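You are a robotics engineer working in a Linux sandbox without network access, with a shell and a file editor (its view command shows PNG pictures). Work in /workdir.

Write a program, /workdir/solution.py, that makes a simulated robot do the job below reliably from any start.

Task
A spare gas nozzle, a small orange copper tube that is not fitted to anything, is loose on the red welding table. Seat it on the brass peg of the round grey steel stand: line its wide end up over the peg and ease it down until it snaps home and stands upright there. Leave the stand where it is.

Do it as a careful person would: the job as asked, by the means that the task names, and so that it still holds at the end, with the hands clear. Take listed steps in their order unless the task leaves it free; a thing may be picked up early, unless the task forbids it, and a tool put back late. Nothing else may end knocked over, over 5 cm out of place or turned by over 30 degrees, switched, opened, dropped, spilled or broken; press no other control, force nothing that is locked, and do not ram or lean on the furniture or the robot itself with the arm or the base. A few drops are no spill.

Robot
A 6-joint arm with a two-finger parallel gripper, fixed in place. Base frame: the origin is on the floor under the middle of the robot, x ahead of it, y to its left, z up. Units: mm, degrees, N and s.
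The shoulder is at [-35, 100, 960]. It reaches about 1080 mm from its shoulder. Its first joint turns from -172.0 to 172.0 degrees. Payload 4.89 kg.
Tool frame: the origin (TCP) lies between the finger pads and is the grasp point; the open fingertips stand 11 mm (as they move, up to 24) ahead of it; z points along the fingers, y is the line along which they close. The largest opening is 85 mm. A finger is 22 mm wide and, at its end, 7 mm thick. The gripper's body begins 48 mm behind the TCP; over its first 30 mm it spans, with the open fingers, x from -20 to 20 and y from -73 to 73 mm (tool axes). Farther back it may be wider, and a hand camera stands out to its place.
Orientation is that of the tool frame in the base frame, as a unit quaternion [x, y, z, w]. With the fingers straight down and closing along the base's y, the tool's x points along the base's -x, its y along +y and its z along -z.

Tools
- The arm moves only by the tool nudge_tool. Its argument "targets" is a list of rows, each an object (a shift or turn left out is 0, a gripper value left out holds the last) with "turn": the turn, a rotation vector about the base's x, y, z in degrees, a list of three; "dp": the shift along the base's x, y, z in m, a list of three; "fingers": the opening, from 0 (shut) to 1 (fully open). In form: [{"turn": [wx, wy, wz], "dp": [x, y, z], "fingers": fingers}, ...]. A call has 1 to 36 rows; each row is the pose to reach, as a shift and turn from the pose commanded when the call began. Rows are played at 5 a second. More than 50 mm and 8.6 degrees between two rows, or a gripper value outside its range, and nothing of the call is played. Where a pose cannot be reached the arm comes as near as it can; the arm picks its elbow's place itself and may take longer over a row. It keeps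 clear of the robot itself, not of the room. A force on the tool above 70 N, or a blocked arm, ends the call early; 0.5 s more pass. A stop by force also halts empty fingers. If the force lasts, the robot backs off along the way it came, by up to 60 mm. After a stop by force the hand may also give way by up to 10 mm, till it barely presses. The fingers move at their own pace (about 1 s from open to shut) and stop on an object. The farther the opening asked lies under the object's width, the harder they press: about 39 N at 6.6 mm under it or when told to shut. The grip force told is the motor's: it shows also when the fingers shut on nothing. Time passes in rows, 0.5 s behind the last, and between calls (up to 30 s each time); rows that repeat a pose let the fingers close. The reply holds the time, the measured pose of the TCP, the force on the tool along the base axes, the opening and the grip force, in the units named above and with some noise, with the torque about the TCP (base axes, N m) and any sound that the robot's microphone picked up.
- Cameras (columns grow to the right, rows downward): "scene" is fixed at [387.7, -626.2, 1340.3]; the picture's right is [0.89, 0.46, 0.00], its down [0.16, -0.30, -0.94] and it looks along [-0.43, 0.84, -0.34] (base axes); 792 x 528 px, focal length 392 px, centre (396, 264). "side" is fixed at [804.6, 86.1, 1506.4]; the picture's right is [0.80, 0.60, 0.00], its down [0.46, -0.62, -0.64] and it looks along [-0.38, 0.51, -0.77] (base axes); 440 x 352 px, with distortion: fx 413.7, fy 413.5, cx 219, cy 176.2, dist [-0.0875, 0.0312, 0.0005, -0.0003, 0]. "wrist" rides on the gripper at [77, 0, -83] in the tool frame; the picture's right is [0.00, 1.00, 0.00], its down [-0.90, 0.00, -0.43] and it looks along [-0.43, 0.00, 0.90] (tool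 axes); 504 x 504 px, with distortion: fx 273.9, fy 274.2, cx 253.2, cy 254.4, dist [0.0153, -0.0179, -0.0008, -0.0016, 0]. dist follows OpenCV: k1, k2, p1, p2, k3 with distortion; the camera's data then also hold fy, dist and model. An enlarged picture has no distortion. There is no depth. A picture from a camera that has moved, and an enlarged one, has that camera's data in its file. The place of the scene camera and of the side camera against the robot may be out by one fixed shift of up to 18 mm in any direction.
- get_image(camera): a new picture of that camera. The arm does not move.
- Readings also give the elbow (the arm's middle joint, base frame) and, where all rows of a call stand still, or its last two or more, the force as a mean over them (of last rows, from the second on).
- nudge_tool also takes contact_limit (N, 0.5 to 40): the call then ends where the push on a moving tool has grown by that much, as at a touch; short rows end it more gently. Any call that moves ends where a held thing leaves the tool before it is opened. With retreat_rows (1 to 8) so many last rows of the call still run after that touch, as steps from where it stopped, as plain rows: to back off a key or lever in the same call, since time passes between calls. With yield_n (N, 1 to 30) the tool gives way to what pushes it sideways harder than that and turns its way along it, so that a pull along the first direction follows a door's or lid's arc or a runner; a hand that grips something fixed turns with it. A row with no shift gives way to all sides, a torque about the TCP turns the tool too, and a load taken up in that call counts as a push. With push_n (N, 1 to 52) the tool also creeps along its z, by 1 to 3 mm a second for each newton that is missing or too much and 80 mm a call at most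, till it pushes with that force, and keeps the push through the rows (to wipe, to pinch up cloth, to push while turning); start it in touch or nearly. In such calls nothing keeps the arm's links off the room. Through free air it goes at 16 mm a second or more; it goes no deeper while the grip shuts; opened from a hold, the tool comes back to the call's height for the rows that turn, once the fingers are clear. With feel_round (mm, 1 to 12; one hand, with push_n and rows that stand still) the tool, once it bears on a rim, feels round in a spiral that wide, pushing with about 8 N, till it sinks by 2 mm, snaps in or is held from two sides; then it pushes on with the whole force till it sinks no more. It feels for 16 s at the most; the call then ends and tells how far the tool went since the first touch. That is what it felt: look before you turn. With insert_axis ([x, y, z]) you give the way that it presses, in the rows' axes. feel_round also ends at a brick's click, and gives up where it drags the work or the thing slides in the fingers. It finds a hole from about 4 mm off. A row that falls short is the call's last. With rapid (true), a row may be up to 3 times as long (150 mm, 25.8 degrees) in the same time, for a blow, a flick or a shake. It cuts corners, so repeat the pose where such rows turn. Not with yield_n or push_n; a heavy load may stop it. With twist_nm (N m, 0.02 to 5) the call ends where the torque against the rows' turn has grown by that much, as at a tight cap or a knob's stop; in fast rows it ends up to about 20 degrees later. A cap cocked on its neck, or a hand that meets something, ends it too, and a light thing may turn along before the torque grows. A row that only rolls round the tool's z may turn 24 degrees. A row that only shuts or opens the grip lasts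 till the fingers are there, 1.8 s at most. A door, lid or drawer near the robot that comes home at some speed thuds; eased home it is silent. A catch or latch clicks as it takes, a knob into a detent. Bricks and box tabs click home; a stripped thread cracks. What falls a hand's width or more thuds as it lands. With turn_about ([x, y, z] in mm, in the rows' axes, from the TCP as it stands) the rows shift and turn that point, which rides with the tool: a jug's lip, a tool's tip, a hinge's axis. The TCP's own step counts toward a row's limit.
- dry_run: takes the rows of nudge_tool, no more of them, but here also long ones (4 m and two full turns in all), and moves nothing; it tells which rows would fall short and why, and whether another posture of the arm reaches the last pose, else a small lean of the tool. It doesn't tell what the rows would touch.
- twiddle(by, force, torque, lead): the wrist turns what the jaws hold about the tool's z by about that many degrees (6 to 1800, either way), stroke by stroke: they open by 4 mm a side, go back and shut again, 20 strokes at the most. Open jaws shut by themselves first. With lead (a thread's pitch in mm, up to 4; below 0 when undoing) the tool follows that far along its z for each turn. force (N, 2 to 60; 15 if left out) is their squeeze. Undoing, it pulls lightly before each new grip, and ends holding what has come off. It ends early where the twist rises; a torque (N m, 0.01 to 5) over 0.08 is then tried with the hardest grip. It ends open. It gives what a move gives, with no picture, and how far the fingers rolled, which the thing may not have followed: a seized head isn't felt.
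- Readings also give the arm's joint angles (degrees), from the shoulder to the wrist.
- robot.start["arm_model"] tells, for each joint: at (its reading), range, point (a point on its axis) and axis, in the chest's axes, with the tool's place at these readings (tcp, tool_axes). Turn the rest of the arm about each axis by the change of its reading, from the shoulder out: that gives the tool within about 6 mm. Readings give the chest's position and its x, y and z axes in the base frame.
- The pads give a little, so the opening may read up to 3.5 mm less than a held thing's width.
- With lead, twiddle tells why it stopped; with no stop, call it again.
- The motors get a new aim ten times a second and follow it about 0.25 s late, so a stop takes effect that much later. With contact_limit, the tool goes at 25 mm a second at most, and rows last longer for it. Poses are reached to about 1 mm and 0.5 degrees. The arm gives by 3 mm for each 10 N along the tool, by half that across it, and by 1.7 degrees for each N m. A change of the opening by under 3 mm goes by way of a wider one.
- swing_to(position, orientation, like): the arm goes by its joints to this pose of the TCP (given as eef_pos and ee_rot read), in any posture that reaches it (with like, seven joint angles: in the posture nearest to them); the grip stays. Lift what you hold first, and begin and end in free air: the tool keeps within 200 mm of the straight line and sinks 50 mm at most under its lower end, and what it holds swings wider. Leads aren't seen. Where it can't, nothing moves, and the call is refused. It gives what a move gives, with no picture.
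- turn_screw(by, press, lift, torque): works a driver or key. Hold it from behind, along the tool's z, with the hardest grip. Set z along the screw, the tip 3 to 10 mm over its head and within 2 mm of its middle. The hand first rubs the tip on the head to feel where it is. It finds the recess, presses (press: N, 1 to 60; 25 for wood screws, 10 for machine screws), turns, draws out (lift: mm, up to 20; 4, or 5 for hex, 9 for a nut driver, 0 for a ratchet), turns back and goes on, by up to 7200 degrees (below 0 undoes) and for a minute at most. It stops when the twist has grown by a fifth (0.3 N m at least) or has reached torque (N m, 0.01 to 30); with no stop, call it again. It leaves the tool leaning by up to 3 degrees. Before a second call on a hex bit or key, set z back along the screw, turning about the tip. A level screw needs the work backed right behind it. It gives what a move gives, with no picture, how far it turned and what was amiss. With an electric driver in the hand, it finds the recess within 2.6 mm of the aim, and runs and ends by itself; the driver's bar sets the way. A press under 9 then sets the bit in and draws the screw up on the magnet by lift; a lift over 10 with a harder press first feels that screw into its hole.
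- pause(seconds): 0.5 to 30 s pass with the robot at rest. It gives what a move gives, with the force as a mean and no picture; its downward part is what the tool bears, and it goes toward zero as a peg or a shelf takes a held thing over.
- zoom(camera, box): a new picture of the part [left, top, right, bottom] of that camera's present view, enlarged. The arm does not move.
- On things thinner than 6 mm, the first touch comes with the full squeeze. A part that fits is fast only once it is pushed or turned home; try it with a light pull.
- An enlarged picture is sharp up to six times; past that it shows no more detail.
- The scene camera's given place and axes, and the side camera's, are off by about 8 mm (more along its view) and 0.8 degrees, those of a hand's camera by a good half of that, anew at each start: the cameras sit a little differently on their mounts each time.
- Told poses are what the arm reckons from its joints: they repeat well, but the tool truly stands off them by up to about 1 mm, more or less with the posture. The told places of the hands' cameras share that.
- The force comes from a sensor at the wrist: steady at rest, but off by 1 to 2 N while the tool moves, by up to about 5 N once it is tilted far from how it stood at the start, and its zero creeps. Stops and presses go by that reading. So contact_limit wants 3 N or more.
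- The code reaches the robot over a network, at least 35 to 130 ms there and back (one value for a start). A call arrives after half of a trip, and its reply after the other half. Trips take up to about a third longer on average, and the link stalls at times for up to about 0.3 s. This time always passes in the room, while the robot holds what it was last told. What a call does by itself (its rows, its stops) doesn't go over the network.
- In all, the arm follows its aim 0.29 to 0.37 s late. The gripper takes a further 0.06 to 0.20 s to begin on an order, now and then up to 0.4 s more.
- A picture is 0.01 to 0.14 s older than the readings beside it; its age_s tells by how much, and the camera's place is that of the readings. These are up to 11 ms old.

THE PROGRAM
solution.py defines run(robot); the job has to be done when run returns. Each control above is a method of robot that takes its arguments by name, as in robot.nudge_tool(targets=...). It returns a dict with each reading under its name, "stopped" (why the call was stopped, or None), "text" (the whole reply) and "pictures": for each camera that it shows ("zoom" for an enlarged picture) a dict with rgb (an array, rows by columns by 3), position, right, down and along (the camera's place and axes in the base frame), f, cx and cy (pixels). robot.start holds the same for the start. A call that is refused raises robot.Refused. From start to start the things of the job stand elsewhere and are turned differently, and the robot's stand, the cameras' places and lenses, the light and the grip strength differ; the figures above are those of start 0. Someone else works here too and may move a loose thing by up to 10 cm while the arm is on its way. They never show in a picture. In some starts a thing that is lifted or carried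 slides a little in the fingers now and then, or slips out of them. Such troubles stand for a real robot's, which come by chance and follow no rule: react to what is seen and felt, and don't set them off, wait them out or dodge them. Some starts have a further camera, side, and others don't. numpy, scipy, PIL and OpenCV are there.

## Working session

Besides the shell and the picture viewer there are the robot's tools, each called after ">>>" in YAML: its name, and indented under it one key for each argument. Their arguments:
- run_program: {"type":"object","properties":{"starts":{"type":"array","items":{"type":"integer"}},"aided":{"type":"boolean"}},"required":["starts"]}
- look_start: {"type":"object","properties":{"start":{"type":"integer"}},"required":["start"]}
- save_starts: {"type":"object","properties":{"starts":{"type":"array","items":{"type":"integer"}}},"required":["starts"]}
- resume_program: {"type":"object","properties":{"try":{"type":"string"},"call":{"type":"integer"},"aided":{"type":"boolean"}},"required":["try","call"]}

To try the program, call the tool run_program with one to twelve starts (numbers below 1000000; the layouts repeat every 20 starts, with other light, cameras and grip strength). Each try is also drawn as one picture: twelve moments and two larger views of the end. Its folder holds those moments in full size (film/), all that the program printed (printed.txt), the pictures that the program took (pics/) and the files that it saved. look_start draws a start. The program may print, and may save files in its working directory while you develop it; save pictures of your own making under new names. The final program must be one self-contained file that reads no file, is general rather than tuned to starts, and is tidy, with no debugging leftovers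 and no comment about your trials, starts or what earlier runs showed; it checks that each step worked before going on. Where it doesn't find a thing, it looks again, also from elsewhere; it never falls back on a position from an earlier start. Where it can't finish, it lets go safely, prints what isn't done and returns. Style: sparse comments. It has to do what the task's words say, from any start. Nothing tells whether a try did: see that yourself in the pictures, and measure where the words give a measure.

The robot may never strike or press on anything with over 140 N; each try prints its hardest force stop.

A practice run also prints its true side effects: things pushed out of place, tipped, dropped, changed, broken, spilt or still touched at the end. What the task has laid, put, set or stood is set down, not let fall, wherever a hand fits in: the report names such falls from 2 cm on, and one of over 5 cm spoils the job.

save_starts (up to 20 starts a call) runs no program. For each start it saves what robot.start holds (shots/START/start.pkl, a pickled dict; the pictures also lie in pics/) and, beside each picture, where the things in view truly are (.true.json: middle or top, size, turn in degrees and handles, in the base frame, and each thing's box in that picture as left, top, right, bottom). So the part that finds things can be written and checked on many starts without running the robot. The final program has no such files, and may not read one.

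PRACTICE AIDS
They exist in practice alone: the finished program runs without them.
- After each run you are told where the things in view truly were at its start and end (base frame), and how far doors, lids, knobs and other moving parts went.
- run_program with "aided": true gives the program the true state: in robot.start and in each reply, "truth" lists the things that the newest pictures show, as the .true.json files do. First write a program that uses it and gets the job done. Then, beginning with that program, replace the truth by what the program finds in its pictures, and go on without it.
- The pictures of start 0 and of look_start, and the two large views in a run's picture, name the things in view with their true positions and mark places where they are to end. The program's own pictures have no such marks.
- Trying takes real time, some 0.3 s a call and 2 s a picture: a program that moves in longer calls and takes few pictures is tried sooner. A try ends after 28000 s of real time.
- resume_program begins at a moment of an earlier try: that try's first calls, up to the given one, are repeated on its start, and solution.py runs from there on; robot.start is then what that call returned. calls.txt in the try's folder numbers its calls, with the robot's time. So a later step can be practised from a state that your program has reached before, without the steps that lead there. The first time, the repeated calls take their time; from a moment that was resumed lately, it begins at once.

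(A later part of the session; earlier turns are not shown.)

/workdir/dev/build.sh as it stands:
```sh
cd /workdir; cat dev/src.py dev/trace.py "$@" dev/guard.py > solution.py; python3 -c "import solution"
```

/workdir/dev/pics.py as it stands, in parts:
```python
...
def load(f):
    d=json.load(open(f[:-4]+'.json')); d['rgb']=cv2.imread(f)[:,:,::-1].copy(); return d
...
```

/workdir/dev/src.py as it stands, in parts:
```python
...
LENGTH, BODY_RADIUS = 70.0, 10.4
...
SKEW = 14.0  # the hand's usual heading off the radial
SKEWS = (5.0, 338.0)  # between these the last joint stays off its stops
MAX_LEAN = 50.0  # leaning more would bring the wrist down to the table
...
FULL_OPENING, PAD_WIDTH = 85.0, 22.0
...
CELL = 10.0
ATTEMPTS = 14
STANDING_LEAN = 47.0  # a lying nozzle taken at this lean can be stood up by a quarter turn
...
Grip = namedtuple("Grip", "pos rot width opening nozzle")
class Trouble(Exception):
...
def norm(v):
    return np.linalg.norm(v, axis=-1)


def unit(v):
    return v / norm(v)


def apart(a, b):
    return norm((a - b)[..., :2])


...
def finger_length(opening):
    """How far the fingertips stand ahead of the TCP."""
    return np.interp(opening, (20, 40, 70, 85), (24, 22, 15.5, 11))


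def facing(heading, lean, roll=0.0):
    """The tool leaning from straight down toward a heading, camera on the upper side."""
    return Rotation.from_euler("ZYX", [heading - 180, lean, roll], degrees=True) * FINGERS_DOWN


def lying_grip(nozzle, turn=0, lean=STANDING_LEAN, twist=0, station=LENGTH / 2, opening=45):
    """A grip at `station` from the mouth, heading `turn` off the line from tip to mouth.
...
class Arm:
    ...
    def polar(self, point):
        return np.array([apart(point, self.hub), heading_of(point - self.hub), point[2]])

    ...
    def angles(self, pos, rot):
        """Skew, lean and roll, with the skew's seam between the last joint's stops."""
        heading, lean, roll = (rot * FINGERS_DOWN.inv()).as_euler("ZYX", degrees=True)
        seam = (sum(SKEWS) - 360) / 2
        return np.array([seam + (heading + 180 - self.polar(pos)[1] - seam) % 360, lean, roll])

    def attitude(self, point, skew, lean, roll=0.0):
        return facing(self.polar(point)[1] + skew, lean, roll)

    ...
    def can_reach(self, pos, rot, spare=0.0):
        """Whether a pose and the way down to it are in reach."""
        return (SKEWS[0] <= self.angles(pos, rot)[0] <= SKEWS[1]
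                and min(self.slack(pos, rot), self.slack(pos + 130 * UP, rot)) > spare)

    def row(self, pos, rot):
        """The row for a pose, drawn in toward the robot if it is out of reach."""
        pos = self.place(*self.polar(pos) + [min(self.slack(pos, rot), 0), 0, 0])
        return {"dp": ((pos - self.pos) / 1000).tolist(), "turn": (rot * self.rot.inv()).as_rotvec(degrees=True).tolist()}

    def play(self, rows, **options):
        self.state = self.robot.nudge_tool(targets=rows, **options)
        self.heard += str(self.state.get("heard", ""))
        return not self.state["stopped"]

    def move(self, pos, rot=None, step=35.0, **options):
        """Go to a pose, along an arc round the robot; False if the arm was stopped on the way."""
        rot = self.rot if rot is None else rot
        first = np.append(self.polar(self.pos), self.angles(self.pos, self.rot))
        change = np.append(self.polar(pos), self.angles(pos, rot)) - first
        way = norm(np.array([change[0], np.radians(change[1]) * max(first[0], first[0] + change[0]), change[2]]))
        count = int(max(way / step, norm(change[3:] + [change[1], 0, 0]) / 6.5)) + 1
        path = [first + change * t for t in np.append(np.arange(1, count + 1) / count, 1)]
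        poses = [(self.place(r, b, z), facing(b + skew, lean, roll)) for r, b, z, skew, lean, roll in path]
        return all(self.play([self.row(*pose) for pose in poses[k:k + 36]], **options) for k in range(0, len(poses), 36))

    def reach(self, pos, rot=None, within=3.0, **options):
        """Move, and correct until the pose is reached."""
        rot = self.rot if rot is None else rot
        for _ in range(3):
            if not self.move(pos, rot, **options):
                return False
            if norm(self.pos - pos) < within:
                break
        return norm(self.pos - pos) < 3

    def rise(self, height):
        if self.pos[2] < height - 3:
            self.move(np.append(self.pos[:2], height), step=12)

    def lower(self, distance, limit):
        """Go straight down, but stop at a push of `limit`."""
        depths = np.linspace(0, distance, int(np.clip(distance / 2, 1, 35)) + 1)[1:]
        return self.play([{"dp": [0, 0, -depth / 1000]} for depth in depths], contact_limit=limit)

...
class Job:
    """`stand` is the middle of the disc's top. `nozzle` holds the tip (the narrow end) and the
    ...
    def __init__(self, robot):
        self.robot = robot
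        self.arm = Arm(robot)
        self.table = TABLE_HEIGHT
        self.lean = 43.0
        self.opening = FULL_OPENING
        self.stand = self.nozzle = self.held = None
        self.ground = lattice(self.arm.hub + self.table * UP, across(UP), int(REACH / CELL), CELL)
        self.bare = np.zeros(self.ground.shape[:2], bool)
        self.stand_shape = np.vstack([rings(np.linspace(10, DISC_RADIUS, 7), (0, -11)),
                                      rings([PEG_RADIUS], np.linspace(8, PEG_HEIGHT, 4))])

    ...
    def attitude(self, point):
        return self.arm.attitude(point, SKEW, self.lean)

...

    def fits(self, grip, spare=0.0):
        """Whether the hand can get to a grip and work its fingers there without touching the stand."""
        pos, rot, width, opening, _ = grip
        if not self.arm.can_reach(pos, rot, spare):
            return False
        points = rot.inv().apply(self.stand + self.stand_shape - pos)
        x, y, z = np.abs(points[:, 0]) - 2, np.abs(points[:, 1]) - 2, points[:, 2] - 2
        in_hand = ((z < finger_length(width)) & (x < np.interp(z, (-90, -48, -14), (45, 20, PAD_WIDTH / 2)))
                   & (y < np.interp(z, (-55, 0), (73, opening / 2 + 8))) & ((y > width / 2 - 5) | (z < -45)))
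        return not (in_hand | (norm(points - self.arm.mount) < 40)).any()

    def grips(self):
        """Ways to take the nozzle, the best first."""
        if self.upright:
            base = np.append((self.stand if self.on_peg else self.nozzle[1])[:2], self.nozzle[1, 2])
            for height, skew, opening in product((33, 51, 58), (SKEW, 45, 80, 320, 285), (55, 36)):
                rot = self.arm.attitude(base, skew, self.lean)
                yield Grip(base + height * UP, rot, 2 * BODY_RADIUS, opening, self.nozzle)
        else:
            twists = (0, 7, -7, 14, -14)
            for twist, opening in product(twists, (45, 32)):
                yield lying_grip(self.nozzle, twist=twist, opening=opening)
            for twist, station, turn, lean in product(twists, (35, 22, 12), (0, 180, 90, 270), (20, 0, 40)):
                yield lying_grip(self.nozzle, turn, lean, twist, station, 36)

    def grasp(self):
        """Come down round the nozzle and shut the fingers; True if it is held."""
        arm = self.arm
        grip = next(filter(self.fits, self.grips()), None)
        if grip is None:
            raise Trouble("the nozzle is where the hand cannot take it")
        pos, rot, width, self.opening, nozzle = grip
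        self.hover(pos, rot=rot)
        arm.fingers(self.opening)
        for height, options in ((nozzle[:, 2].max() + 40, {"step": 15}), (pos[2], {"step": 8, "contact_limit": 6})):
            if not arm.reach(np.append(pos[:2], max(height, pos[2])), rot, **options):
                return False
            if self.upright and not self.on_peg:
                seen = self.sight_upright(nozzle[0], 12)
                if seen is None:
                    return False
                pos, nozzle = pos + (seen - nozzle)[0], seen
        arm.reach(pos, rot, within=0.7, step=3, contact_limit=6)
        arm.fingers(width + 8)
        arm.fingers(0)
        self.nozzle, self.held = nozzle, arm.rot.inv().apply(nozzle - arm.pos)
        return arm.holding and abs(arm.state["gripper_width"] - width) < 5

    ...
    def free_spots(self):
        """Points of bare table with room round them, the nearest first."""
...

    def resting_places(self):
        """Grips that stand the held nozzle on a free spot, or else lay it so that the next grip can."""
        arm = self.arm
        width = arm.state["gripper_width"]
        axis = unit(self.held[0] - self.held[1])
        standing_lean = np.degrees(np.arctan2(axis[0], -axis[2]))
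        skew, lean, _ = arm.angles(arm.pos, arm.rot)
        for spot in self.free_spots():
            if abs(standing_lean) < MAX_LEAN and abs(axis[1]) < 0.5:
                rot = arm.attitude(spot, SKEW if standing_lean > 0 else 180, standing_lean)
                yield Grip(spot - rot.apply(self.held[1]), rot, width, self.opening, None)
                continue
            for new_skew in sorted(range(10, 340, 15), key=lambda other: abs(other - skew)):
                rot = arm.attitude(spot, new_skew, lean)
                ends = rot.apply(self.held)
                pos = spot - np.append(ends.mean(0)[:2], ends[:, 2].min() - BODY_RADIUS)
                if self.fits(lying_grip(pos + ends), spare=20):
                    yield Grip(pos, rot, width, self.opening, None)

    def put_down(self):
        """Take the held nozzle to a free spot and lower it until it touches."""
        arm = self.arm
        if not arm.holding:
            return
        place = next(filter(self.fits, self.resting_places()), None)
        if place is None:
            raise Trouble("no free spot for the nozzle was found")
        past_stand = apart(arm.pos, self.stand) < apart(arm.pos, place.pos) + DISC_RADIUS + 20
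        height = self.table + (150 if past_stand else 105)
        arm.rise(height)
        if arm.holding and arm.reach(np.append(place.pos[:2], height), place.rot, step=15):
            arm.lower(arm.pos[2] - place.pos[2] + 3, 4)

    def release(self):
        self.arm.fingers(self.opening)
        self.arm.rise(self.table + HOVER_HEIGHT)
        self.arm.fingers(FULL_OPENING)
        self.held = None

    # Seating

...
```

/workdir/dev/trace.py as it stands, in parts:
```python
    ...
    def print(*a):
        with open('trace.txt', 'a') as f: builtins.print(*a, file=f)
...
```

```bash
cd /workdir && python3 - <<'EOF'
s=open('dev/src.py').read()
def rep(a,b):
    global s
    assert s.count(a)==1,a
    s=s.replace(a,b)
def between(a,b,new):
    global s
    i=s.index(a); j=s.index(b,i); s=s[:i]+new+s[j:]
between('    def move(','    def reach(','''    def path(self, start, goal, step=35.0):
        """The poses from one pose to another, along an arc round the robot."""
        first, last = (np.append(self.polar(pos), self.angles(pos, rot)) for pos, rot in (start, goal))
        change = last - first
        way = norm(np.array([change[0], np.radians(change[1]) * max(first[0], last[0]), change[2]]))
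        count = int(max(way / step, norm(change[3:] + [change[1], 0, 0]) / 6.5)) + 1
        return [(self.place(r, b, z), facing(b + skew, lean, roll))
                for r, b, z, skew, lean, roll in np.linspace(first, last, count + 1)[1:]]

    def move(self, pos, rot=None, step=35.0, **options):
        """Go to a pose; False if the arm was stopped on the way."""
        poses = self.path((self.pos, self.rot), (pos, self.rot if rot is None else rot), step)
        poses.append(poses[-1])
        return all(self.play([self.row(*pose) for pose in poses[k:k + 36]], **options) for k in range(0, len(poses), 36))

''')
between('    def fits(','    def grips','''    def stand_in_tool(self, pos, rot):
        return rot.inv().apply(self.stand + self.stand_shape - pos)

    def fits(self, grip, spare=0.0):
        """Whether the hand can get to a grip and work its fingers there without touching the stand."""
        return (self.arm.can_reach(grip.pos, grip.rot, spare)
                and not in_hand(self.stand_in_tool(grip.pos, grip.rot), grip.width, grip.opening, self.arm.mount))

    def untried(self, grip):
        return not any(norm(grip.pos - old.pos) < 10 and (grip.rot * old.rot.inv()).magnitude() < 0.3
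                       for old in self.blocked)

''')
rep('''def facing(heading''','''def in_hand(points, width, opening, camera):
    """Whether the hand meets any of these points (tool frame) as it closes from an opening to a width."""
    x, y, z = np.abs(points[:, 0]) - 2, np.abs(points[:, 1]) - 2, points[:, 2] - 2 - finger_length(width)
    within = ((z < 0) & (x < np.interp(z, (-114, -72, -38), (45, 20, PAD_WIDTH / 2)))
              & (y < np.interp(z, (-80, -28, -10, -5), (73, opening / 2 + 18, opening / 2 + 17, opening / 2 + 8))))
    between_fingers = (y < width / 2 - 5) & (z > -69)
    return (within & ~between_fingers).any() or (norm(points - camera) < 40).any()


def facing(heading''')
rep('''            for twist, station, turn, lean in product(twists, (35, 22, 12), (0, 180, 90, 270), (20, 0, 40)):
                yield lying_grip(self.nozzle, turn, lean, twist, station, 36)
''','''            for opening, station, twist, turn, lean in product((40, 28), (35, 20, 50, 6, 63), twists,
                                                               (0, 180, 90, 270), (20, 0, 35, STANDING_LEAN)):
                yield lying_grip(self.nozzle, turn, lean, twist, station, opening)
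''')
rep('''grip = next(filter(self.fits, self.grips()), None)''','''grip = next((grip for grip in self.grips() if self.untried(grip) and self.fits(grip)), None)''')
rep('''rot, **options):
                return False
            if self.upright and''','''rot, **options):
                self.blocked.append(grip)
                return False
            if self.upright and''')
rep('''        self.stand = self.nozzle = self.held = None
''','''        self.stand = self.nozzle = self.held = None
        self.blocked = []
''')
between('    def resting_places','    def release','''    def resting_places(self):
        """Grips that stand the held nozzle on a free spot, or else lay it so that the next grip can."""
        arm = self.arm
        width = arm.state["gripper_width"]
        tip, mouth = self.held
        skew, lean, _ = arm.angles(arm.pos, arm.rot)
        standing_lean = np.degrees(np.arctan2(tip[0] - mouth[0], mouth[2] - tip[2]))
        stands = abs(standing_lean) < MAX_LEAN and abs(tip[1] - mouth[1]) < LENGTH / 2 and norm(mouth) > 28
        skews = sorted(np.arange(SKEW, SKEWS[1], 15), key=lambda other: abs(other - skew))
        for spot, new_skew in product(self.free_spots(), skews):
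            rot = arm.attitude(spot, new_skew, standing_lean if stands else lean)
            ends = rot.apply(self.held)
            pos = spot - (ends[1] if stands else np.append(ends.mean(0)[:2], ends[:, 2].min() - BODY_RADIUS))
            if stands or self.fits(lying_grip(pos + ends), spare=20):
                yield Grip(pos, rot, width, self.opening, pos + ends)

    def passes(self, place, height):
        """Whether the hand and the nozzle clear the stand on their way to a place at this height."""
        arm = self.arm
        tip, mouth = self.held
        hanging = 55 * unit(mouth - tip) if self.upright else 0  # it may have slid down in the fingers
        core = np.linspace(tip, mouth + hanging, 16)
        start, goal = ((np.append(pos[:2], height), rot) for pos, rot in ((arm.pos, arm.rot), place[:2]))
        for pose in arm.path(start, goal, 10):
            points = self.stand_in_tool(*pose)
            if in_hand(points, place.width, place.width + 10, arm.mount) or norm(points - core[:, None]).min() < 18:
                return False
        return True

    def put_down(self):
        """Take the held nozzle to a free spot and lower it until it touches."""
        arm = self.arm
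        if not arm.holding:
            return
        place = next((place for place in self.resting_places() if self.fits(place, spare=5)), None)
        if place is None:
            raise Trouble("no free spot for the nozzle was found")
        lowest = max(arm.pos[2], self.table + norm(self.held[1]) + BODY_RADIUS + 10)
        height = next((height for height in lowest + np.arange(0, 90, 15) if self.passes(place, height)), lowest + 90)
        arm.rise(height)
        if arm.holding and arm.reach(np.append(place.pos[:2], height), place.rot, step=15):
            arm.lower(arm.pos[2] - place.pos[2] + 3, 4)

''')
rep("ATTEMPTS = 14","ATTEMPTS = 40")
open('dev/src.py','w').write(s)
EOF
cat > dev/t_cover.py <<'EOF'
import sys,pickle,json,time; sys.path.insert(0,'/workdir/dev')
from src import *
np.set_printoptions(precision=0,suppress=True)
rng=np.random.default_rng(0)
tot=np.zeros(3); t0=time.time(); worst=0
for i in range(20):
    class R: start=pickle.load(open(f'/workdir/shots/{i}/start.pkl','rb'))
    j=Job(R); S=np.array(json.load(open(f'/workdir/shots/{i}/pics/000_scene.true.json'))['things'][0]['centre']); j.stand=np.append(S[:2],773)
    c=np.zeros(3)
    while c.sum()<25:
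        a,h=rng.uniform(0,2*np.pi,2); m=np.append(S[:2]+rng.uniform(50,float(sys.argv[1]))*np.array([np.cos(a),np.sin(a)]),760.4); u=np.array([np.cos(h),np.sin(h),0])
        if apart(m+np.linspace(-35,35,15)[:,None]*u,j.stand).min()<49.5: continue
        j.nozzle=np.array([m+35*u,m-35*u]); t=time.time()
        g=next(((k,g) for k,g in enumerate(j.grips()) if j.fits(g)),None); worst=max(worst,time.time()-t)
        c[2 if g is None else int(g[0]>=10)]+=1
    print(i,round(j.arm.polar(S)[0]),c,end=' | '); tot+=c
print(); print(tot,worst)
EOF
python3 dev/t_cover.py 62; python3 dev/t_cover.py 130
```

```text
0 770 [ 0. 25.  0.] | 1 803 [ 0. 25.  0.] | 2 761 [ 0. 25.  0.] | 3 848 [ 0. 25.  0.] | 4 715 [ 0. 25.  0.] | 5 859 [ 0. 25.  0.] | 6 995 [ 0.  7. 18.] | 7 900 [ 0. 25.  0.] | 8 794 [ 0. 25.  0.] | 9 943 [ 0. 20.  5.] | 10 851 [ 0. 25.  0.] | 11 824 [ 0. 25.  0.] | 12 883 [ 0. 25.  0.] | 13 1013 [ 0. 12. 13.] | 14 763 [ 0. 25.  0.] | 15 752 [ 0. 25.  0.] | 16 868 [ 0. 25.  0.] | 17 910 [ 0. 25.  0.] | 18 727 [ 0. 25.  0.] | 19 681 [ 0. 25.  0.] | 
[  0. 464.  36.] 0.13505983352661133
0 770 [15. 10.  0.] | 1 803 [10. 15.  0.] | 2 761 [13. 12.  0.] | 3 848 [ 9. 16.  0.] | 4 715 [19.  6.  0.] | 5 859 [10. 15.  0.] | 6 995 [ 4. 12.  9.] | 7 900 [ 9. 16.  0.] | 8 794 [13. 12.  0.] | 9 943 [ 7. 17.  1.] | 10 851 [10. 15.  0.] | 11 824 [11. 14.  0.] | 12 883 [ 7. 18.  0.] | 13 1013 [7. 9. 9.] | 14 763 [15. 10.  0.] | 15 752 [ 8. 17.  0.] | 16 868 [10. 15.  0.] | 17 910 [ 5. 20.  0.] | 18 727 [17.  8.  0.] | 19 681 [11. 14.  0.] | 
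[210. 271.  19.] 0.14800691604614258
```

```bash
cd /workdir && cat dev/src.py
```

```text
"""Seat the loose gas nozzle on the brass peg of its stand.

The hand leans outward with its camera on top, which gives the arm its full reach and lets
the camera look down the bore of the held nozzle at the peg. Units: mm, degrees, N.
"""
from collections import namedtuple
from itertools import product

import cv2
import numpy as np
from scipy.optimize import least_squares
from scipy.spatial.transform import Rotation

TABLE_HEIGHT = 750.0
DISC_RADIUS, DISC_HEIGHT = 39.8, 23.0
PEG_RADIUS, PEG_HEIGHT = 5.9, 31.0
LENGTH, BODY_RADIUS = 70.0, 10.4
TIP_RADII = (8.0, 6.66)
MOUTH_RADIUS = 9.0

SKEW = 14.0  # the hand's usual heading off the radial
SKEWS = (5.0, 338.0)  # between these the last joint stays off its stops
MAX_LEAN = 50.0  # leaning more would bring the wrist down to the table
REACH = 1060.0
ARM_LENGTH, WRIST_OFFSET, WRIST_LINK, HAND_LENGTH = 812.0, 133.0, 100.0, 242.0
FULL_OPENING, PAD_WIDTH = 85.0, 22.0

HOVER_HEIGHT = 160.0
CELL = 10.0
ATTEMPTS = 40
STANDING_LEAN = 47.0  # a lying nozzle taken at this lean can be stood up by a quarter turn
UP = np.array([0.0, 0.0, 1.0])
FINGERS_DOWN = Rotation.from_quat([0, 1, 0, 0])

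# The hand's pose, the width and the opening of the fingers, and the nozzle's ends once they have shut.
Grip = namedtuple("Grip", "pos rot width opening nozzle")


class Trouble(Exception):
    pass


def norm(v):
    return np.linalg.norm(v, axis=-1)


def unit(v):
    return v / norm(v)


def apart(a, b):
    return norm((a - b)[..., :2])


def across(normal):
    first = unit(np.cross(np.eye(3)[np.abs(normal).argmin()], normal))
    return np.array([first, np.cross(normal, first)])


def compass(count):
    angles = np.linspace(0, 2 * np.pi, count, endpoint=False)
    return np.stack([np.cos(angles), np.sin(angles)], -1)


def lattice(centre, basis, half, step):
    ticks = np.arange(-half, half + 1) * step
    return centre + ticks[None, :, None] * basis[0] + ticks[:, None, None] * basis[1]


def rings(radii, heights):
    return np.array([[r * c, r * s, z] for r in radii for z in heights for c, s in compass(40)])


def heading_of(v):
    return np.degrees(np.arctan2(v[1], v[0]))


def finger_length(opening):
    """How far the fingertips stand ahead of the TCP."""
    return np.interp(opening, (20, 40, 70, 85), (24, 22, 15.5, 11))


def in_hand(points, width, opening, camera):
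    """Whether the hand meets any of these points (tool frame) as it closes from an opening to a width."""
    x, y, z = np.abs(points[:, 0]) - 2, np.abs(points[:, 1]) - 2, points[:, 2] - 2 - finger_length(width)
    within = ((z < 0) & (x < np.interp(z, (-114, -72, -38), (45, 20, PAD_WIDTH / 2)))
              & (y < np.interp(z, (-80, -28, -10, -5), (73, opening / 2 + 18, opening / 2 + 17, opening / 2 + 8))))
    between_fingers = (y < width / 2 - 5) & (z > -69)
    return (within & ~between_fingers).any() or (norm(points - camera) < 40).any()


def facing(heading, lean, roll=0.0):
    """The tool leaning from straight down toward a heading, camera on the upper side."""
    return Rotation.from_euler("ZYX", [heading - 180, lean, roll], degrees=True) * FINGERS_DOWN


def lying_grip(nozzle, turn=0, lean=STANDING_LEAN, twist=0, station=LENGTH / 2, opening=45):
    """A grip at `station` from the mouth, heading `turn` off the line from tip to mouth.

    A quarter turn takes the nozzle by its two ends. The fingers straighten out a small `twist`.
    """
    tip, mouth = nozzle
    width = 2 * BODY_RADIUS
    if turn % 180:
        width, opening, station = LENGTH, FULL_OPENING, LENGTH / 2
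    rot = facing(heading_of(mouth - tip) + turn + twist, lean)
    point = mouth + station * unit(tip - mouth)
    lowest = rot.apply([-np.sign(lean) * PAD_WIDTH / 2, 0, finger_length(width)])
    aligned = point + Rotation.from_euler("z", twist, degrees=True).apply(nozzle - point)
    return Grip(point - 7.5 * UP - lowest, rot, width, opening, aligned)


# Pictures

class View:
    def __init__(self, picture, shift=0.0):
        self.rgb = np.asarray(picture["rgb"], np.float32)
        self.eye = np.asarray(picture["position"], float) + shift
        self.axes = np.array([picture[key] for key in ("right", "down", "along")], float)
        self.focal = np.array([picture["f"], picture.get("fy", picture["f"])])
        self.centre = np.array([picture["cx"], picture["cy"]])
        self.dist = picture.get("dist", np.zeros(5))
        self.size = np.array(self.rgb.shape[1::-1])

    def project(self, points):
        local = (points - self.eye) @ self.axes.T
        x, y = np.moveaxis(local[..., :2] / np.maximum(local[..., 2:], 1e-3), -1, 0)
        k1, k2, p1, p2, k3 = self.dist
        r2 = np.minimum(x * x + y * y, 3.0)
        gain = 1 + r2 * (k1 + r2 * (k2 + r2 * k3)) + 2 * p1 * y + 2 * p2 * x
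        return np.stack([x * gain + p2 * r2, y * gain + p1 * r2], -1) * self.focal + self.centre

    def pixel(self, point):
        return norm(point - self.eye) / self.focal[0]

    def through(self, points, origin, normal=UP):
        """Where the lines of sight to these points meet a plane."""
        rays = points - self.eye
        return self.eye + rays * ((origin - self.eye) @ normal / (rays @ normal))[..., None]

    def sample(self, points, blur=1.0):
        """The colours at a two-dimensional array of points, and which of them are in view."""
        uv = np.clip(self.project(points), -9, 9999).astype(np.float32)
        image = cv2.GaussianBlur(self.rgb, (0, 0), blur)
        rgb = cv2.remap(image, uv[..., 0], uv[..., 1], cv2.INTER_LINEAR, borderMode=cv2.BORDER_REPLICATE)
        return rgb, ((uv >= 1) & (uv <= self.size - 2)).all(-1)


def is_red(rgb):
    return (rgb[..., 0] > 1.35 * rgb[..., 1]) & (rgb[..., 0] > 1.2 * rgb[..., 2])


def is_dark_copper(rgb):
    red, green, blue = np.moveaxis(rgb, -1, 0)
    return (red > 2.8 * blue + 8) & (red > 1.7 * green) & (green > 0.85 * blue)


def is_copper(rgb):
    red, green, blue = np.moveaxis(rgb, -1, 0)
    return is_dark_copper(rgb) | ((green > 1.25 * blue + 3) & (red > 1.3 * green))


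def patches(mask, step):
    """The connected parts of a mask with cells of `step` mm, bridged over highlights."""
    for operation, size in ((cv2.MORPH_CLOSE, 8), (cv2.MORPH_OPEN, 2.5)):
        mask = cv2.morphologyEx(mask.astype(np.uint8), operation, np.ones((int(size / step) | 1,) * 2))
    count, labels = cv2.connectedComponents(mask)
    return [labels == k for k in range(1, count)]


def glow(rgb):
    """High on lit copper; low on the table, on steel, in glare and in shade."""
    return rgb @ np.float32([1.0, 2.0, -2.5])


def circle_votes(rgb, seen, radii, signs):
    """For each radius (in cells) and each cell, how much of a circle round it is an edge."""
    def slopes(image):
        return (cv2.Sobel(image, cv2.CV_32F, *order, scale=0.125) for order in ((1, 0), (0, 1)))

    gx, gy = slopes(np.log(rgb + 25))
    glow_x, glow_y = slopes(glow(rgb))
    xx, xy, yy = ((a * b).sum(-1) * seen for a, b in ((gx, gx), (gx, gy), (gy, gy)))
    rows, columns = seen.shape
    pad = int(max(radii)) + 2
    votes = np.zeros((len(radii), rows, columns), np.float32)
    rays = compass(48)
    for c, s in rays:
        radial = np.maximum(c * c * xx + 2 * c * s * xy + s * s * yy, 0)
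        edge = np.maximum(np.sqrt(radial) - 2 * np.sqrt(np.maximum(xx + yy - radial, 0)), 0)
        edge /= edge + 0.04
        edges = {sign: np.pad(edge * (sign * (c * glow_x + s * glow_y) >= 0), pad) for sign in set(signs)}
        for vote, radius, sign in zip(votes, radii, signs):
            i, j = pad + round(radius * s), pad + round(radius * c)
            vote += edges[sign][i:i + rows, j:j + columns]
    return votes / len(rays)


def find_circle(view, guess, radii, reach, depth=0.0, normal=UP, signs=(0,), visible=None, share=0.6):
    """The centre of concentric circles of known radii, or None if less than `share` of them shows.

    It is sought within `reach` of the guess in their plane and within `depth` along the line of sight.
    `signs` tells for each whether the glow rises (1) or falls (-1) outward, or may do either (0).
    """
    def sample(points, blur):
        rgb, seen = view.sample(points, blur)
        return rgb, (seen & visible(points) if visible else seen)

    basis = across(normal)
    pixel = view.pixel(guess)
    step = max(pixel, max(radii) / 45, reach / 120)
    spread = depth / norm(guess - view.eye)
    scales = 1 + np.linspace(-spread, spread, 2 * int(np.ceil(1.5 * spread * max(radii) / step)) + 1)
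    half = int((reach + max(radii) * scales[-1]) / step) + 4
    grid = lattice(guess, basis, half, step)
    votes = circle_votes(*sample(grid, max(1.0, 0.9 * step / pixel)),
                         np.outer(scales, radii).ravel() / step, np.tile(signs, len(scales)))
    votes = votes.reshape(len(scales), len(radii), *grid.shape[:2]).prod(1) * (norm(grid - guess) <= reach)
    k, i, j = np.unravel_index(votes.argmax(), votes.shape)
    fit = np.array([(j - half) * step, (i - half) * step, scales[k]])

    rays, sizes, signs = np.tile(compass(96), (len(radii), 1)), np.repeat(radii, 96), np.repeat(signs, 96)
    tolerance = 0.5 * pixel + 0.006 * max(radii)
    for width in (3 * step, 2 * step):
        ticks = np.linspace(-width, width, 41)
        flat = fit[:2] + rays[:, None] * (sizes[:, None] * fit[2] + ticks)[..., None]
        rgb, seen = sample(guess + flat @ basis, 1.0)
        slope = norm(np.gradient(rgb / (rgb.mean(1, keepdims=True) + 25), ticks / pixel, axis=1))
        slope *= signs[:, None] * np.gradient(glow(rgb), axis=1) >= 0
        peak = slope.argmax(1)
        good = seen.all(1) & (peak > 1) & (peak < len(ticks) - 2) & (slope.max(1) > 0.02)
        if good.mean() < share:
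            return None
        edges = flat[np.arange(len(peak)), peak][good]

        def miss(x):
            return np.append(norm(edges - x[:2]) - sizes[good] * x[2], 0 if depth else 1e3 * (x[2] - 1))

        fit = least_squares(miss, fit, loss="cauchy", f_scale=tolerance).x
    if np.sum(np.abs(miss(fit)) < 2 * tolerance) < share * len(sizes):
        return None
    return view.eye + (guess + fit[:2] @ basis - view.eye) / fit[2]


def table_patch(view, height, step):
    """A top view of what the camera sees of a level plane: points, colours and validity."""
    centre = view.through(view.eye + view.axes[2], height * UP)
    grid = lattice(centre, across(UP), int(1.3 * norm(centre - view.eye) / step), step)
    return (grid, *view.sample(grid, 0.8))


def spot_stands(view, table):
    """Grey discs of the stand's size, the likeliest first."""
    step = 2.0
    grid, rgb, seen = table_patch(view, table + DISC_HEIGHT, step)
    votes = circle_votes(rgb, seen, np.array([0.97, 1.0, 1.03]) * DISC_RADIUS / step, (0, 0, 0)).max(0)
    votes *= cv2.blur(is_red(rgb).astype(np.float32), (25, 25)) < 0.35
    peaks = (votes == cv2.dilate(votes, np.ones((25, 25)))) & (votes > 0.4)
    return grid[peaks][np.argsort(-votes[peaks])][:3]


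def spot_nozzles(view, table):
    """The middles of copper patches of about the nozzle's size, the likeliest first."""
    step = 1.2
    grid, rgb, seen = table_patch(view, table + LENGTH / 2, step)
    dark = is_dark_copper(rgb)
    found = []
    for patch in patches(is_copper(rgb) & seen, step):
        area = patch.sum() * step ** 2
        if 550 < area < 3500 or (area <= 550 and dark[patch].sum() * step ** 2 > 80):
            found.append((abs(np.log(area / 1100)), grid[patch].mean(0)))
    return [middle for _, middle in sorted(found, key=lambda item: item[0])[:4]]


def find_stand(view, guess, reach):
    """The middle of the disc's top, if the peg stands on it."""
    disc = find_circle(view, guess, [DISC_RADIUS], reach, depth=25, share=0.55)
    if disc is None or find_circle(view, disc + PEG_HEIGHT * UP, [PEG_RADIUS], 3, share=0.4) is None:
        return None
    return disc


def find_tip(view, guess, reach, depth, axis=UP):
    """The middle of the copper rim at the nozzle's narrow end."""
    return find_circle(view, guess, TIP_RADII, reach, depth, axis, signs=(-1, 1))


def find_mouth(view, tip, axis):
    """The middle of the wide end, as seen through the bore."""
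    def in_bore(points):
        return norm(view.through(points, tip, axis) - tip) < TIP_RADII[1] - 0.3

    guess = tip - LENGTH * axis
    mouth = find_circle(view, guess, [MOUTH_RADIUS], 14, normal=axis, visible=in_bore, share=0.28)
    return None if mouth is None else tip + LENGTH * unit(mouth - tip)


def find_peg(view, tip, mouth, guess):
    """The middle of the peg's top, as seen through the bore."""
    axis = unit(tip - mouth)

    def in_bore(points):
        return ((norm(view.through(points, tip, axis) - tip) < TIP_RADII[1] - 0.3)
                & (norm(view.through(points, mouth, axis) - mouth) < MOUTH_RADIUS - 0.3))

    return find_circle(view, guess, [PEG_RADIUS], 6, visible=in_bore, share=0.4)


def find_lying(view, guess, stand):
    """Tip and mouth of a loose nozzle that lies on the table, on the disc or against it."""
    step = 0.4
    grid = lattice(guess, across(UP), int(LENGTH / step), step)
    rgb, seen = view.sample(grid, 1.5)
    patch = max(patches(is_copper(rgb) & seen, step), key=np.sum, default=None)
    if patch is None or patch.sum() * step ** 2 < 800:
        return None
    middle = grid[patch].mean(0)
    frame = np.linalg.svd(grid[patch] - middle, full_matrices=False)[2]
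    along, side, _ = frame @ (grid[patch] - middle).T
    if not (60 < np.ptp(along) < 82 and 17 < np.ptp(side) < 26):
        return None
    ends = np.array([along.min(), along.max()])
    widths = [np.ptp(side[np.abs(along - end) < 7]) for end in ends]
    if not 1.2 < np.ptp(widths) < 7:
        return None
    ends = middle + np.outer(ends[np.argsort(widths)], frame[0])

    # A nozzle that is fitted to a torch has no bare table at its wide end.
    beyond = lattice(ends[1] + 7 * unit(ends[1] - ends[0]), across(UP), 2, 1.5)
    rgb = view.sample(beyond)[0]
    if np.mean(is_red(rgb) | (rgb.min(-1) > 170) | (apart(beyond, stand) < DISC_RADIUS + 10)) < 0.4:
        return None

    share = np.linspace(0, 1, 71)
    line = view.through(ends[0] + np.outer(share, ends[1] - ends[0]), stand + BODY_RADIUS * UP)
    borne = share[apart(line, stand) < DISC_RADIUS]
    if len(borne) == 0:
        lifts = np.zeros(2)
    elif borne.max() < 0.5:
        lifts = np.array([1 / (1 - borne.max()), 0])
    elif borne.min() > 0.5:
        lifts = np.array([0, 1 / borne.min()])
    else:
        lifts = np.ones(2)
    heights = stand[2] + BODY_RADIUS + DISC_HEIGHT * (lifts - 1)
    tip, mouth = (view.through(end, height * UP) for end, height in zip(ends, heights))
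    return (tip + mouth) / 2 + np.outer([0.5, -0.5], LENGTH * unit(tip - mouth))


# The arm

class Arm:
    def __init__(self, robot):
        self.robot = robot
        self.state = robot.start
        self.heard = ""
        self.shoulder = np.add(robot.start["chest position"], robot.start["arm_model"]["point"][0])
< truncated lines 359-512 >
...((high - low + 1) / 35)) + 1)[1::2]
        return sorted(cover, key=lambda b: abs(b - self.arm.polar(self.arm.pos)[1]))

    def viewpoints(self, near):
        """Radius, bearing and height over the table of the places to look from."""
        if near is not None:
            radius, bearing, _ = self.arm.polar(near)
            yield max(radius - 170, 480), bearing, HOVER_HEIGHT
            yield max(radius - 250, 480), bearing + 6, 250
        for radius, height, offset in ((550, 250, 0), (700, 250, 15), (480, 320, -15)):
            for bearing in self.table_bearings():
                yield radius, bearing + offset, height

    def look(self):
        """A wrist picture; it also adds to the map of bare table."""
        view = self.arm.look()
        rgb, seen = view.sample(self.ground)
        self.bare |= is_red(rgb) & seen
        return view

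    def search(self, name, spot, confirm, near):
        for radius, bearing, height in self.viewpoints(near):
            self.hover(self.arm.place(radius, bearing, 0), height)
            for guess in spot(self.look(), self.table):
                found = confirm(guess) if apart(guess, self.arm.hub) < REACH + 30 else None
                if found is not None:
                    return found
        raise Trouble(f"the {name} was not found within reach")

    def locate_stand(self):
        def confirm(guess):
            return find_stand(self.arm.zoom(guess, DISC_RADIUS + 25), guess, 10)

        self.stand = self.search("stand", spot_stands, confirm, self.stand)

    def calibrate(self):
        """Sight the stand from three sides; that gives its place and the camera's true mount."""
        arm = self.arm
        equations, sightings = [np.hstack([np.zeros((3, 3)), 0.02 * np.eye(3)])], [np.zeros(3)]
        for skew, lean in ((6, 43), (38, 43), (SKEW, 60)):
            rot = arm.attitude(self.stand, skew, lean)
            arm.move(self.stand + rot.apply(85 * unit(arm.mount)), rot)
            disc = find_stand(arm.zoom(self.stand, DISC_RADIUS + 15), self.stand, 25)
            if disc is None:
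                return False
            equations.append(np.hstack([np.eye(3), -arm.rot.as_matrix()]))
            sightings.append(disc)
        equations, sightings = np.vstack(equations), np.concatenate(sightings)
        fit = np.linalg.lstsq(equations, sightings, rcond=None)[0]
        if np.abs(equations @ fit - sightings).max() > 1.2 or norm(fit[3:]) > 20:
            return False
        self.stand, arm.mount_error = fit[:3], fit[3:]
        self.table = self.stand[2] - DISC_HEIGHT
        x, _, z = arm.mount + arm.mount_error
        self.lean = np.clip(np.degrees(np.arctan2(x, -z)), 39, 49)
        return True

    def measure_stand(self):
        for _ in range(4):
            self.locate_stand()
            if self.calibrate():
                return
        raise Trouble("the stand could not be measured")

    def sight_upright(self, tip, reach, depth=12):
        tip = find_tip(self.arm.zoom(tip, TIP_RADII[0] + reach), tip, reach, depth)
        return None if tip is None or tip[2] < self.table + LENGTH - 6 else np.array([tip, tip - LENGTH * UP])

    def sight_nozzle(self, guess):
        """Look straight down on a place where the nozzle may stand or lie."""
        x, y, _ = guess
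        self.hover(guess)
        nozzle = self.sight_upright(np.array([x, y, self.table + LENGTH + 15]), 30, 30)
        if nozzle is None:
            guess = np.array([x, y, self.table + BODY_RADIUS])
            nozzle = find_lying(self.arm.zoom(guess, LENGTH), guess, self.stand)
        return nozzle

    def locate_nozzle(self):
        near = self.stand if self.nozzle is None else self.nozzle.mean(0)
        nozzle = None if self.nozzle is None else self.sight_nozzle(near)
        self.nozzle = self.search("nozzle", spot_nozzles, self.sight_nozzle, near) if nozzle is None else nozzle

    @property
    def upright(self):
        return unit(self.nozzle[0] - self.nozzle[1])[2] > 0.9

    @property
    def on_peg(self):
        return self.upright and apart(self.nozzle[0], self.stand) < 14 and self.nozzle[1, 2] < self.peg[2]

    # Picking up and putting down

    def stand_in_tool(self, pos, rot):
        return rot.inv().apply(self.stand + self.stand_shape - pos)

    def fits(self, grip, spare=0.0):
        """Whether the hand can get to a grip and work its fingers there without touching the stand."""
        return (self.arm.can_reach(grip.pos, grip.rot, spare)
                and not in_hand(self.stand_in_tool(grip.pos, grip.rot), grip.width, grip.opening, self.arm.mount))

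    def untried(self, grip):
        return not any(norm(grip.pos - old.pos) < 10 and (grip.rot * old.rot.inv()).magnitude() < 0.3
                       for old in self.blocked)

    def grips(self):
        """Ways to take the nozzle, the best first."""
        if self.upright:
            base = np.append((self.stand if self.on_peg else self.nozzle[1])[:2], self.nozzle[1, 2])
            for height, skew, opening in product((33, 51, 58), (SKEW, 45, 80, 320, 285), (55, 36)):
                rot = self.arm.attitude(base, skew, self.lean)
                yield Grip(base + height * UP, rot, 2 * BODY_RADIUS, opening, self.nozzle)
        else:
            twists = (0, 7, -7, 14, -14)
            for twist, opening in product(twists, (45, 32)):
                yield lying_grip(self.nozzle, twist=twist, opening=opening)
            for opening, station, twist, turn, lean in product((40, 28), (35, 20, 50, 6, 63), twists,
                                                               (0, 180, 90, 270), (20, 0, 35, STANDING_LEAN)):
                yield lying_grip(self.nozzle, turn, lean, twist, station, opening)

    def grasp(self):
        """Come down round the nozzle and shut the fingers; True if it is held."""
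        arm = self.arm
        grip = next((grip for grip in self.grips() if self.untried(grip) and self.fits(grip)), None)
        if grip is None:
            raise Trouble("the nozzle is where the hand cannot take it")
        pos, rot, width, self.opening, nozzle = grip
        self.hover(pos, rot=rot)
        arm.fingers(self.opening)
        for height, options in ((nozzle[:, 2].max() + 40, {"step": 15}), (pos[2], {"step": 8, "contact_limit": 6})):
            if not arm.reach(np.append(pos[:2], max(height, pos[2])), rot, **options):
                self.blocked.append(grip)
                return False
            if self.upright and not self.on_peg:
                seen = self.sight_upright(nozzle[0], 12)
                if seen is None:
                    return False
                pos, nozzle = pos + (seen - nozzle)[0], seen
        arm.reach(pos, rot, within=0.7, step=3, contact_limit=6)
        arm.fingers(width + 8)
        arm.fingers(0)
        self.nozzle, self.held = nozzle, arm.rot.inv().apply(nozzle - arm.pos)
        return arm.holding and abs(arm.state["gripper_width"] - width) < 5

    def ends(self):
        return self.arm.pos + self.arm.rot.apply(self.held)

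    def free_spots(self):
        """Points of bare table with room round them, the nearest first."""
        bare = cv2.morphologyEx(self.bare.astype(np.uint8), cv2.MORPH_CLOSE, np.ones((3, 3)))
        room = CELL * cv2.distanceTransform(bare, cv2.DIST_L2, 5)
        spots = self.ground[::2, ::2][((room > 60) & (apart(self.ground, self.stand) > 110))[::2, ::2]]
        if self.upright and apart(self.nozzle[1], self.stand) > 70:
            spots = np.vstack([spots, self.nozzle[1]])
        spots[:, 2] = self.table
        return spots[np.argsort(apart(spots, self.arm.pos))]

    def resting_places(self):
        """Grips that stand the held nozzle on a free spot, or else lay it so that the next grip can."""
        arm = self.arm
        width = arm.state["gripper_width"]
        tip, mouth = self.held
        skew, lean, _ = arm.angles(arm.pos, arm.rot)
        standing_lean = np.degrees(np.arctan2(tip[0] - mouth[0], mouth[2] - tip[2]))
        stands = abs(standing_lean) < MAX_LEAN and abs(tip[1] - mouth[1]) < LENGTH / 2 and norm(mouth) > 28
        skews = sorted(np.arange(SKEW, SKEWS[1], 15), key=lambda other: abs(other - skew))
        for spot, new_skew in product(self.free_spots(), skews):
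            rot = arm.attitude(spot, new_skew, standing_lean if stands else lean)
            ends = rot.apply(self.held)
            pos = spot - (ends[1] if stands else np.append(ends.mean(0)[:2], ends[:, 2].min() - BODY_RADIUS))
            if stands or self.fits(lying_grip(pos + ends), spare=20):
                yield Grip(pos, rot, width, self.opening, pos + ends)

    def passes(self, place, height):
        """Whether the hand and the nozzle clear the stand on their way to a place at this height."""
        arm = self.arm
        tip, mouth = self.held
        hanging = 55 * unit(mouth - tip) if self.upright else 0  # it may have slid down in the fingers
        core = np.linspace(tip, mouth + hanging, 16)
        start, goal = ((np.append(pos[:2], height), rot) for pos, rot in ((arm.pos, arm.rot), place[:2]))
        for pose in arm.path(start, goal, 10):
            points = self.stand_in_tool(*pose)
            if in_hand(points, place.width, place.width + 10, arm.mount) or norm(points - core[:, None]).min() < 18:
                return False
        return True

    def put_down(self):
        """Take the held nozzle to a free spot and lower it until it touches."""
        arm = self.arm
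        if not arm.holding:
            return
        place = next((place for place in self.resting_places() if self.fits(place, spare=5)), None)
        if place is None:
            raise Trouble("no free spot for the nozzle was found")
        lowest = max(arm.pos[2], self.table + norm(self.held[1]) + BODY_RADIUS + 10)
        height = next((height for height in lowest + np.arange(0, 90, 15) if self.passes(place, height)), lowest + 90)
        arm.rise(height)
        if arm.holding and arm.reach(np.append(place.pos[:2], height), place.rot, step=15):
            arm.lower(arm.pos[2] - place.pos[2] + 3, 4)

    def release(self):
        self.arm.fingers(self.opening)
        self.arm.rise(self.table + HOVER_HEIGHT)
        self.arm.fingers(FULL_OPENING)
        self.held = None

    # Seating

    def sight_held(self):
        """Measure how the nozzle sits in the fingers; gives the picture, or None."""
        arm = self.arm
        if not arm.holding:
            return None
        tip, mouth = self.ends()
        view = arm.zoom(tip, 14)
        for reach in (10, 2):
            tip = find_tip(view, tip, reach, 2 * reach, unit(tip - mouth))
            mouth = None if tip is None else find_mouth(view, tip, unit(tip - mouth))
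            if mouth is None:
                return None
        self.held = arm.rot.inv().apply([tip - arm.pos, mouth - arm.pos])
        return view

    def bring(self, target, rot=None, **options):
        """Put the held nozzle's mouth at a point, with its axis upright."""
        rot = self.arm.rot if rot is None else rot
        axis = rot.apply(unit(self.held[0] - self.held[1]))
        tilt = np.cross(axis, UP)
        if norm(tilt) > np.radians(1.5):
            rot = Rotation.from_rotvec(unit(tilt) * np.arccos(axis[2])) * rot
        return self.arm.reach(target - rot.apply(self.held[1]), rot, **options)

    def carry(self):
        """Lift the nozzle and take it over the peg, checking the grip after each leg."""
        over = self.peg + 20 * UP
        start = np.append(self.ends()[1, :2], over[2])
        short = over + (start - over) * 65 / max(apart(start, over), 65)
        legs = ((start, None, {"step": 12}),
                (short, self.attitude(short), {"step": 15}),
                (over, self.attitude(over), {"step": 10, "contact_limit": 6}))
        return all(self.bring(point, rot, **options) and self.sight_held() for point, rot, options in legs)

    def line_up(self):
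        """Centre the mouth just over the peg, as seen through the bore."""
        for _ in range(5):
            view = self.sight_held()
            tip, mouth = self.ends()
            peg = None if view is None else find_peg(view, tip, mouth, self.peg)
            if peg is None:
                return False
            self.stand = peg - PEG_HEIGHT * UP
            if apart(mouth, peg) < 0.8 and mouth[2] < peg[2] + 8:
                break
            self.bring(peg + 5 * UP, within=0.4, step=6)
        return True

    def sunk(self):
        return self.peg[2] - self.ends()[1, 2]

    def enter(self):
        self.arm.lower(10 - self.sunk(), 4)
        return self.arm.holding and self.sunk() > 6

    def thread(self):
        """Get the held nozzle's mouth over the peg's end."""
        for _ in range(3):
            if not self.carry():
                return False
            if self.line_up():
                if self.enter():
                    return True
            elif self.sight_held():
                self.locate_stand()
        return False

    def press(self):
        """Ease the nozzle down, with more force each time, until it snaps."""
        self.arm.heard = ""
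        for limit in (12, 20, 30):
            self.arm.lower(max(PEG_HEIGHT - self.sunk(), 0) + limit, limit)
            if self.arm.heard or not self.arm.holding:
                break

    def seated(self):
        """Whether the tip shows straight over the disc's middle, a nozzle's length above it."""
        self.hover(self.stand, self.nozzle[0, 2] - self.table + 50)
        disc = find_circle(self.arm.zoom(self.stand, DISC_RADIUS + 15), self.stand, [DISC_RADIUS], 15, depth=8)
        nozzle = self.sight_upright(self.nozzle[0], 10)
        if disc is None or nozzle is None:
            return False
        self.stand, self.nozzle = disc, nozzle
        return norm(nozzle[1] - disc) < 3

    def do(self):
        self.measure_stand()
        for _ in range(ATTEMPTS):
            self.locate_nozzle()
            if self.on_peg and self.seated():
                return
            if self.grasp():
                if self.on_peg or (self.upright and self.thread()):
                    self.press()
                else:
                    self.put_down()
                self.nozzle = self.ends()
            self.release()
        raise Trouble("it did not go home in any attempt")

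    def let_go(self):
        """Leave a held nozzle on the table or on whatever is under it, and draw the hand away."""
        if self.held is not None and self.arm.holding:
            try:
                self.put_down()
            except Trouble:
                self.arm.lower(self.ends()[:, 2].min() - self.table, 4)
        self.release()


def run(robot):
    job = Job(robot)
    try:
        job.do()
        job.arm.rise(job.table + 250)
        print("The nozzle is seated on the peg.")
    except (Trouble, robot.Refused) as trouble:
        print(f"Not done, the nozzle is not seated: {trouble}")
        job.let_go()
```

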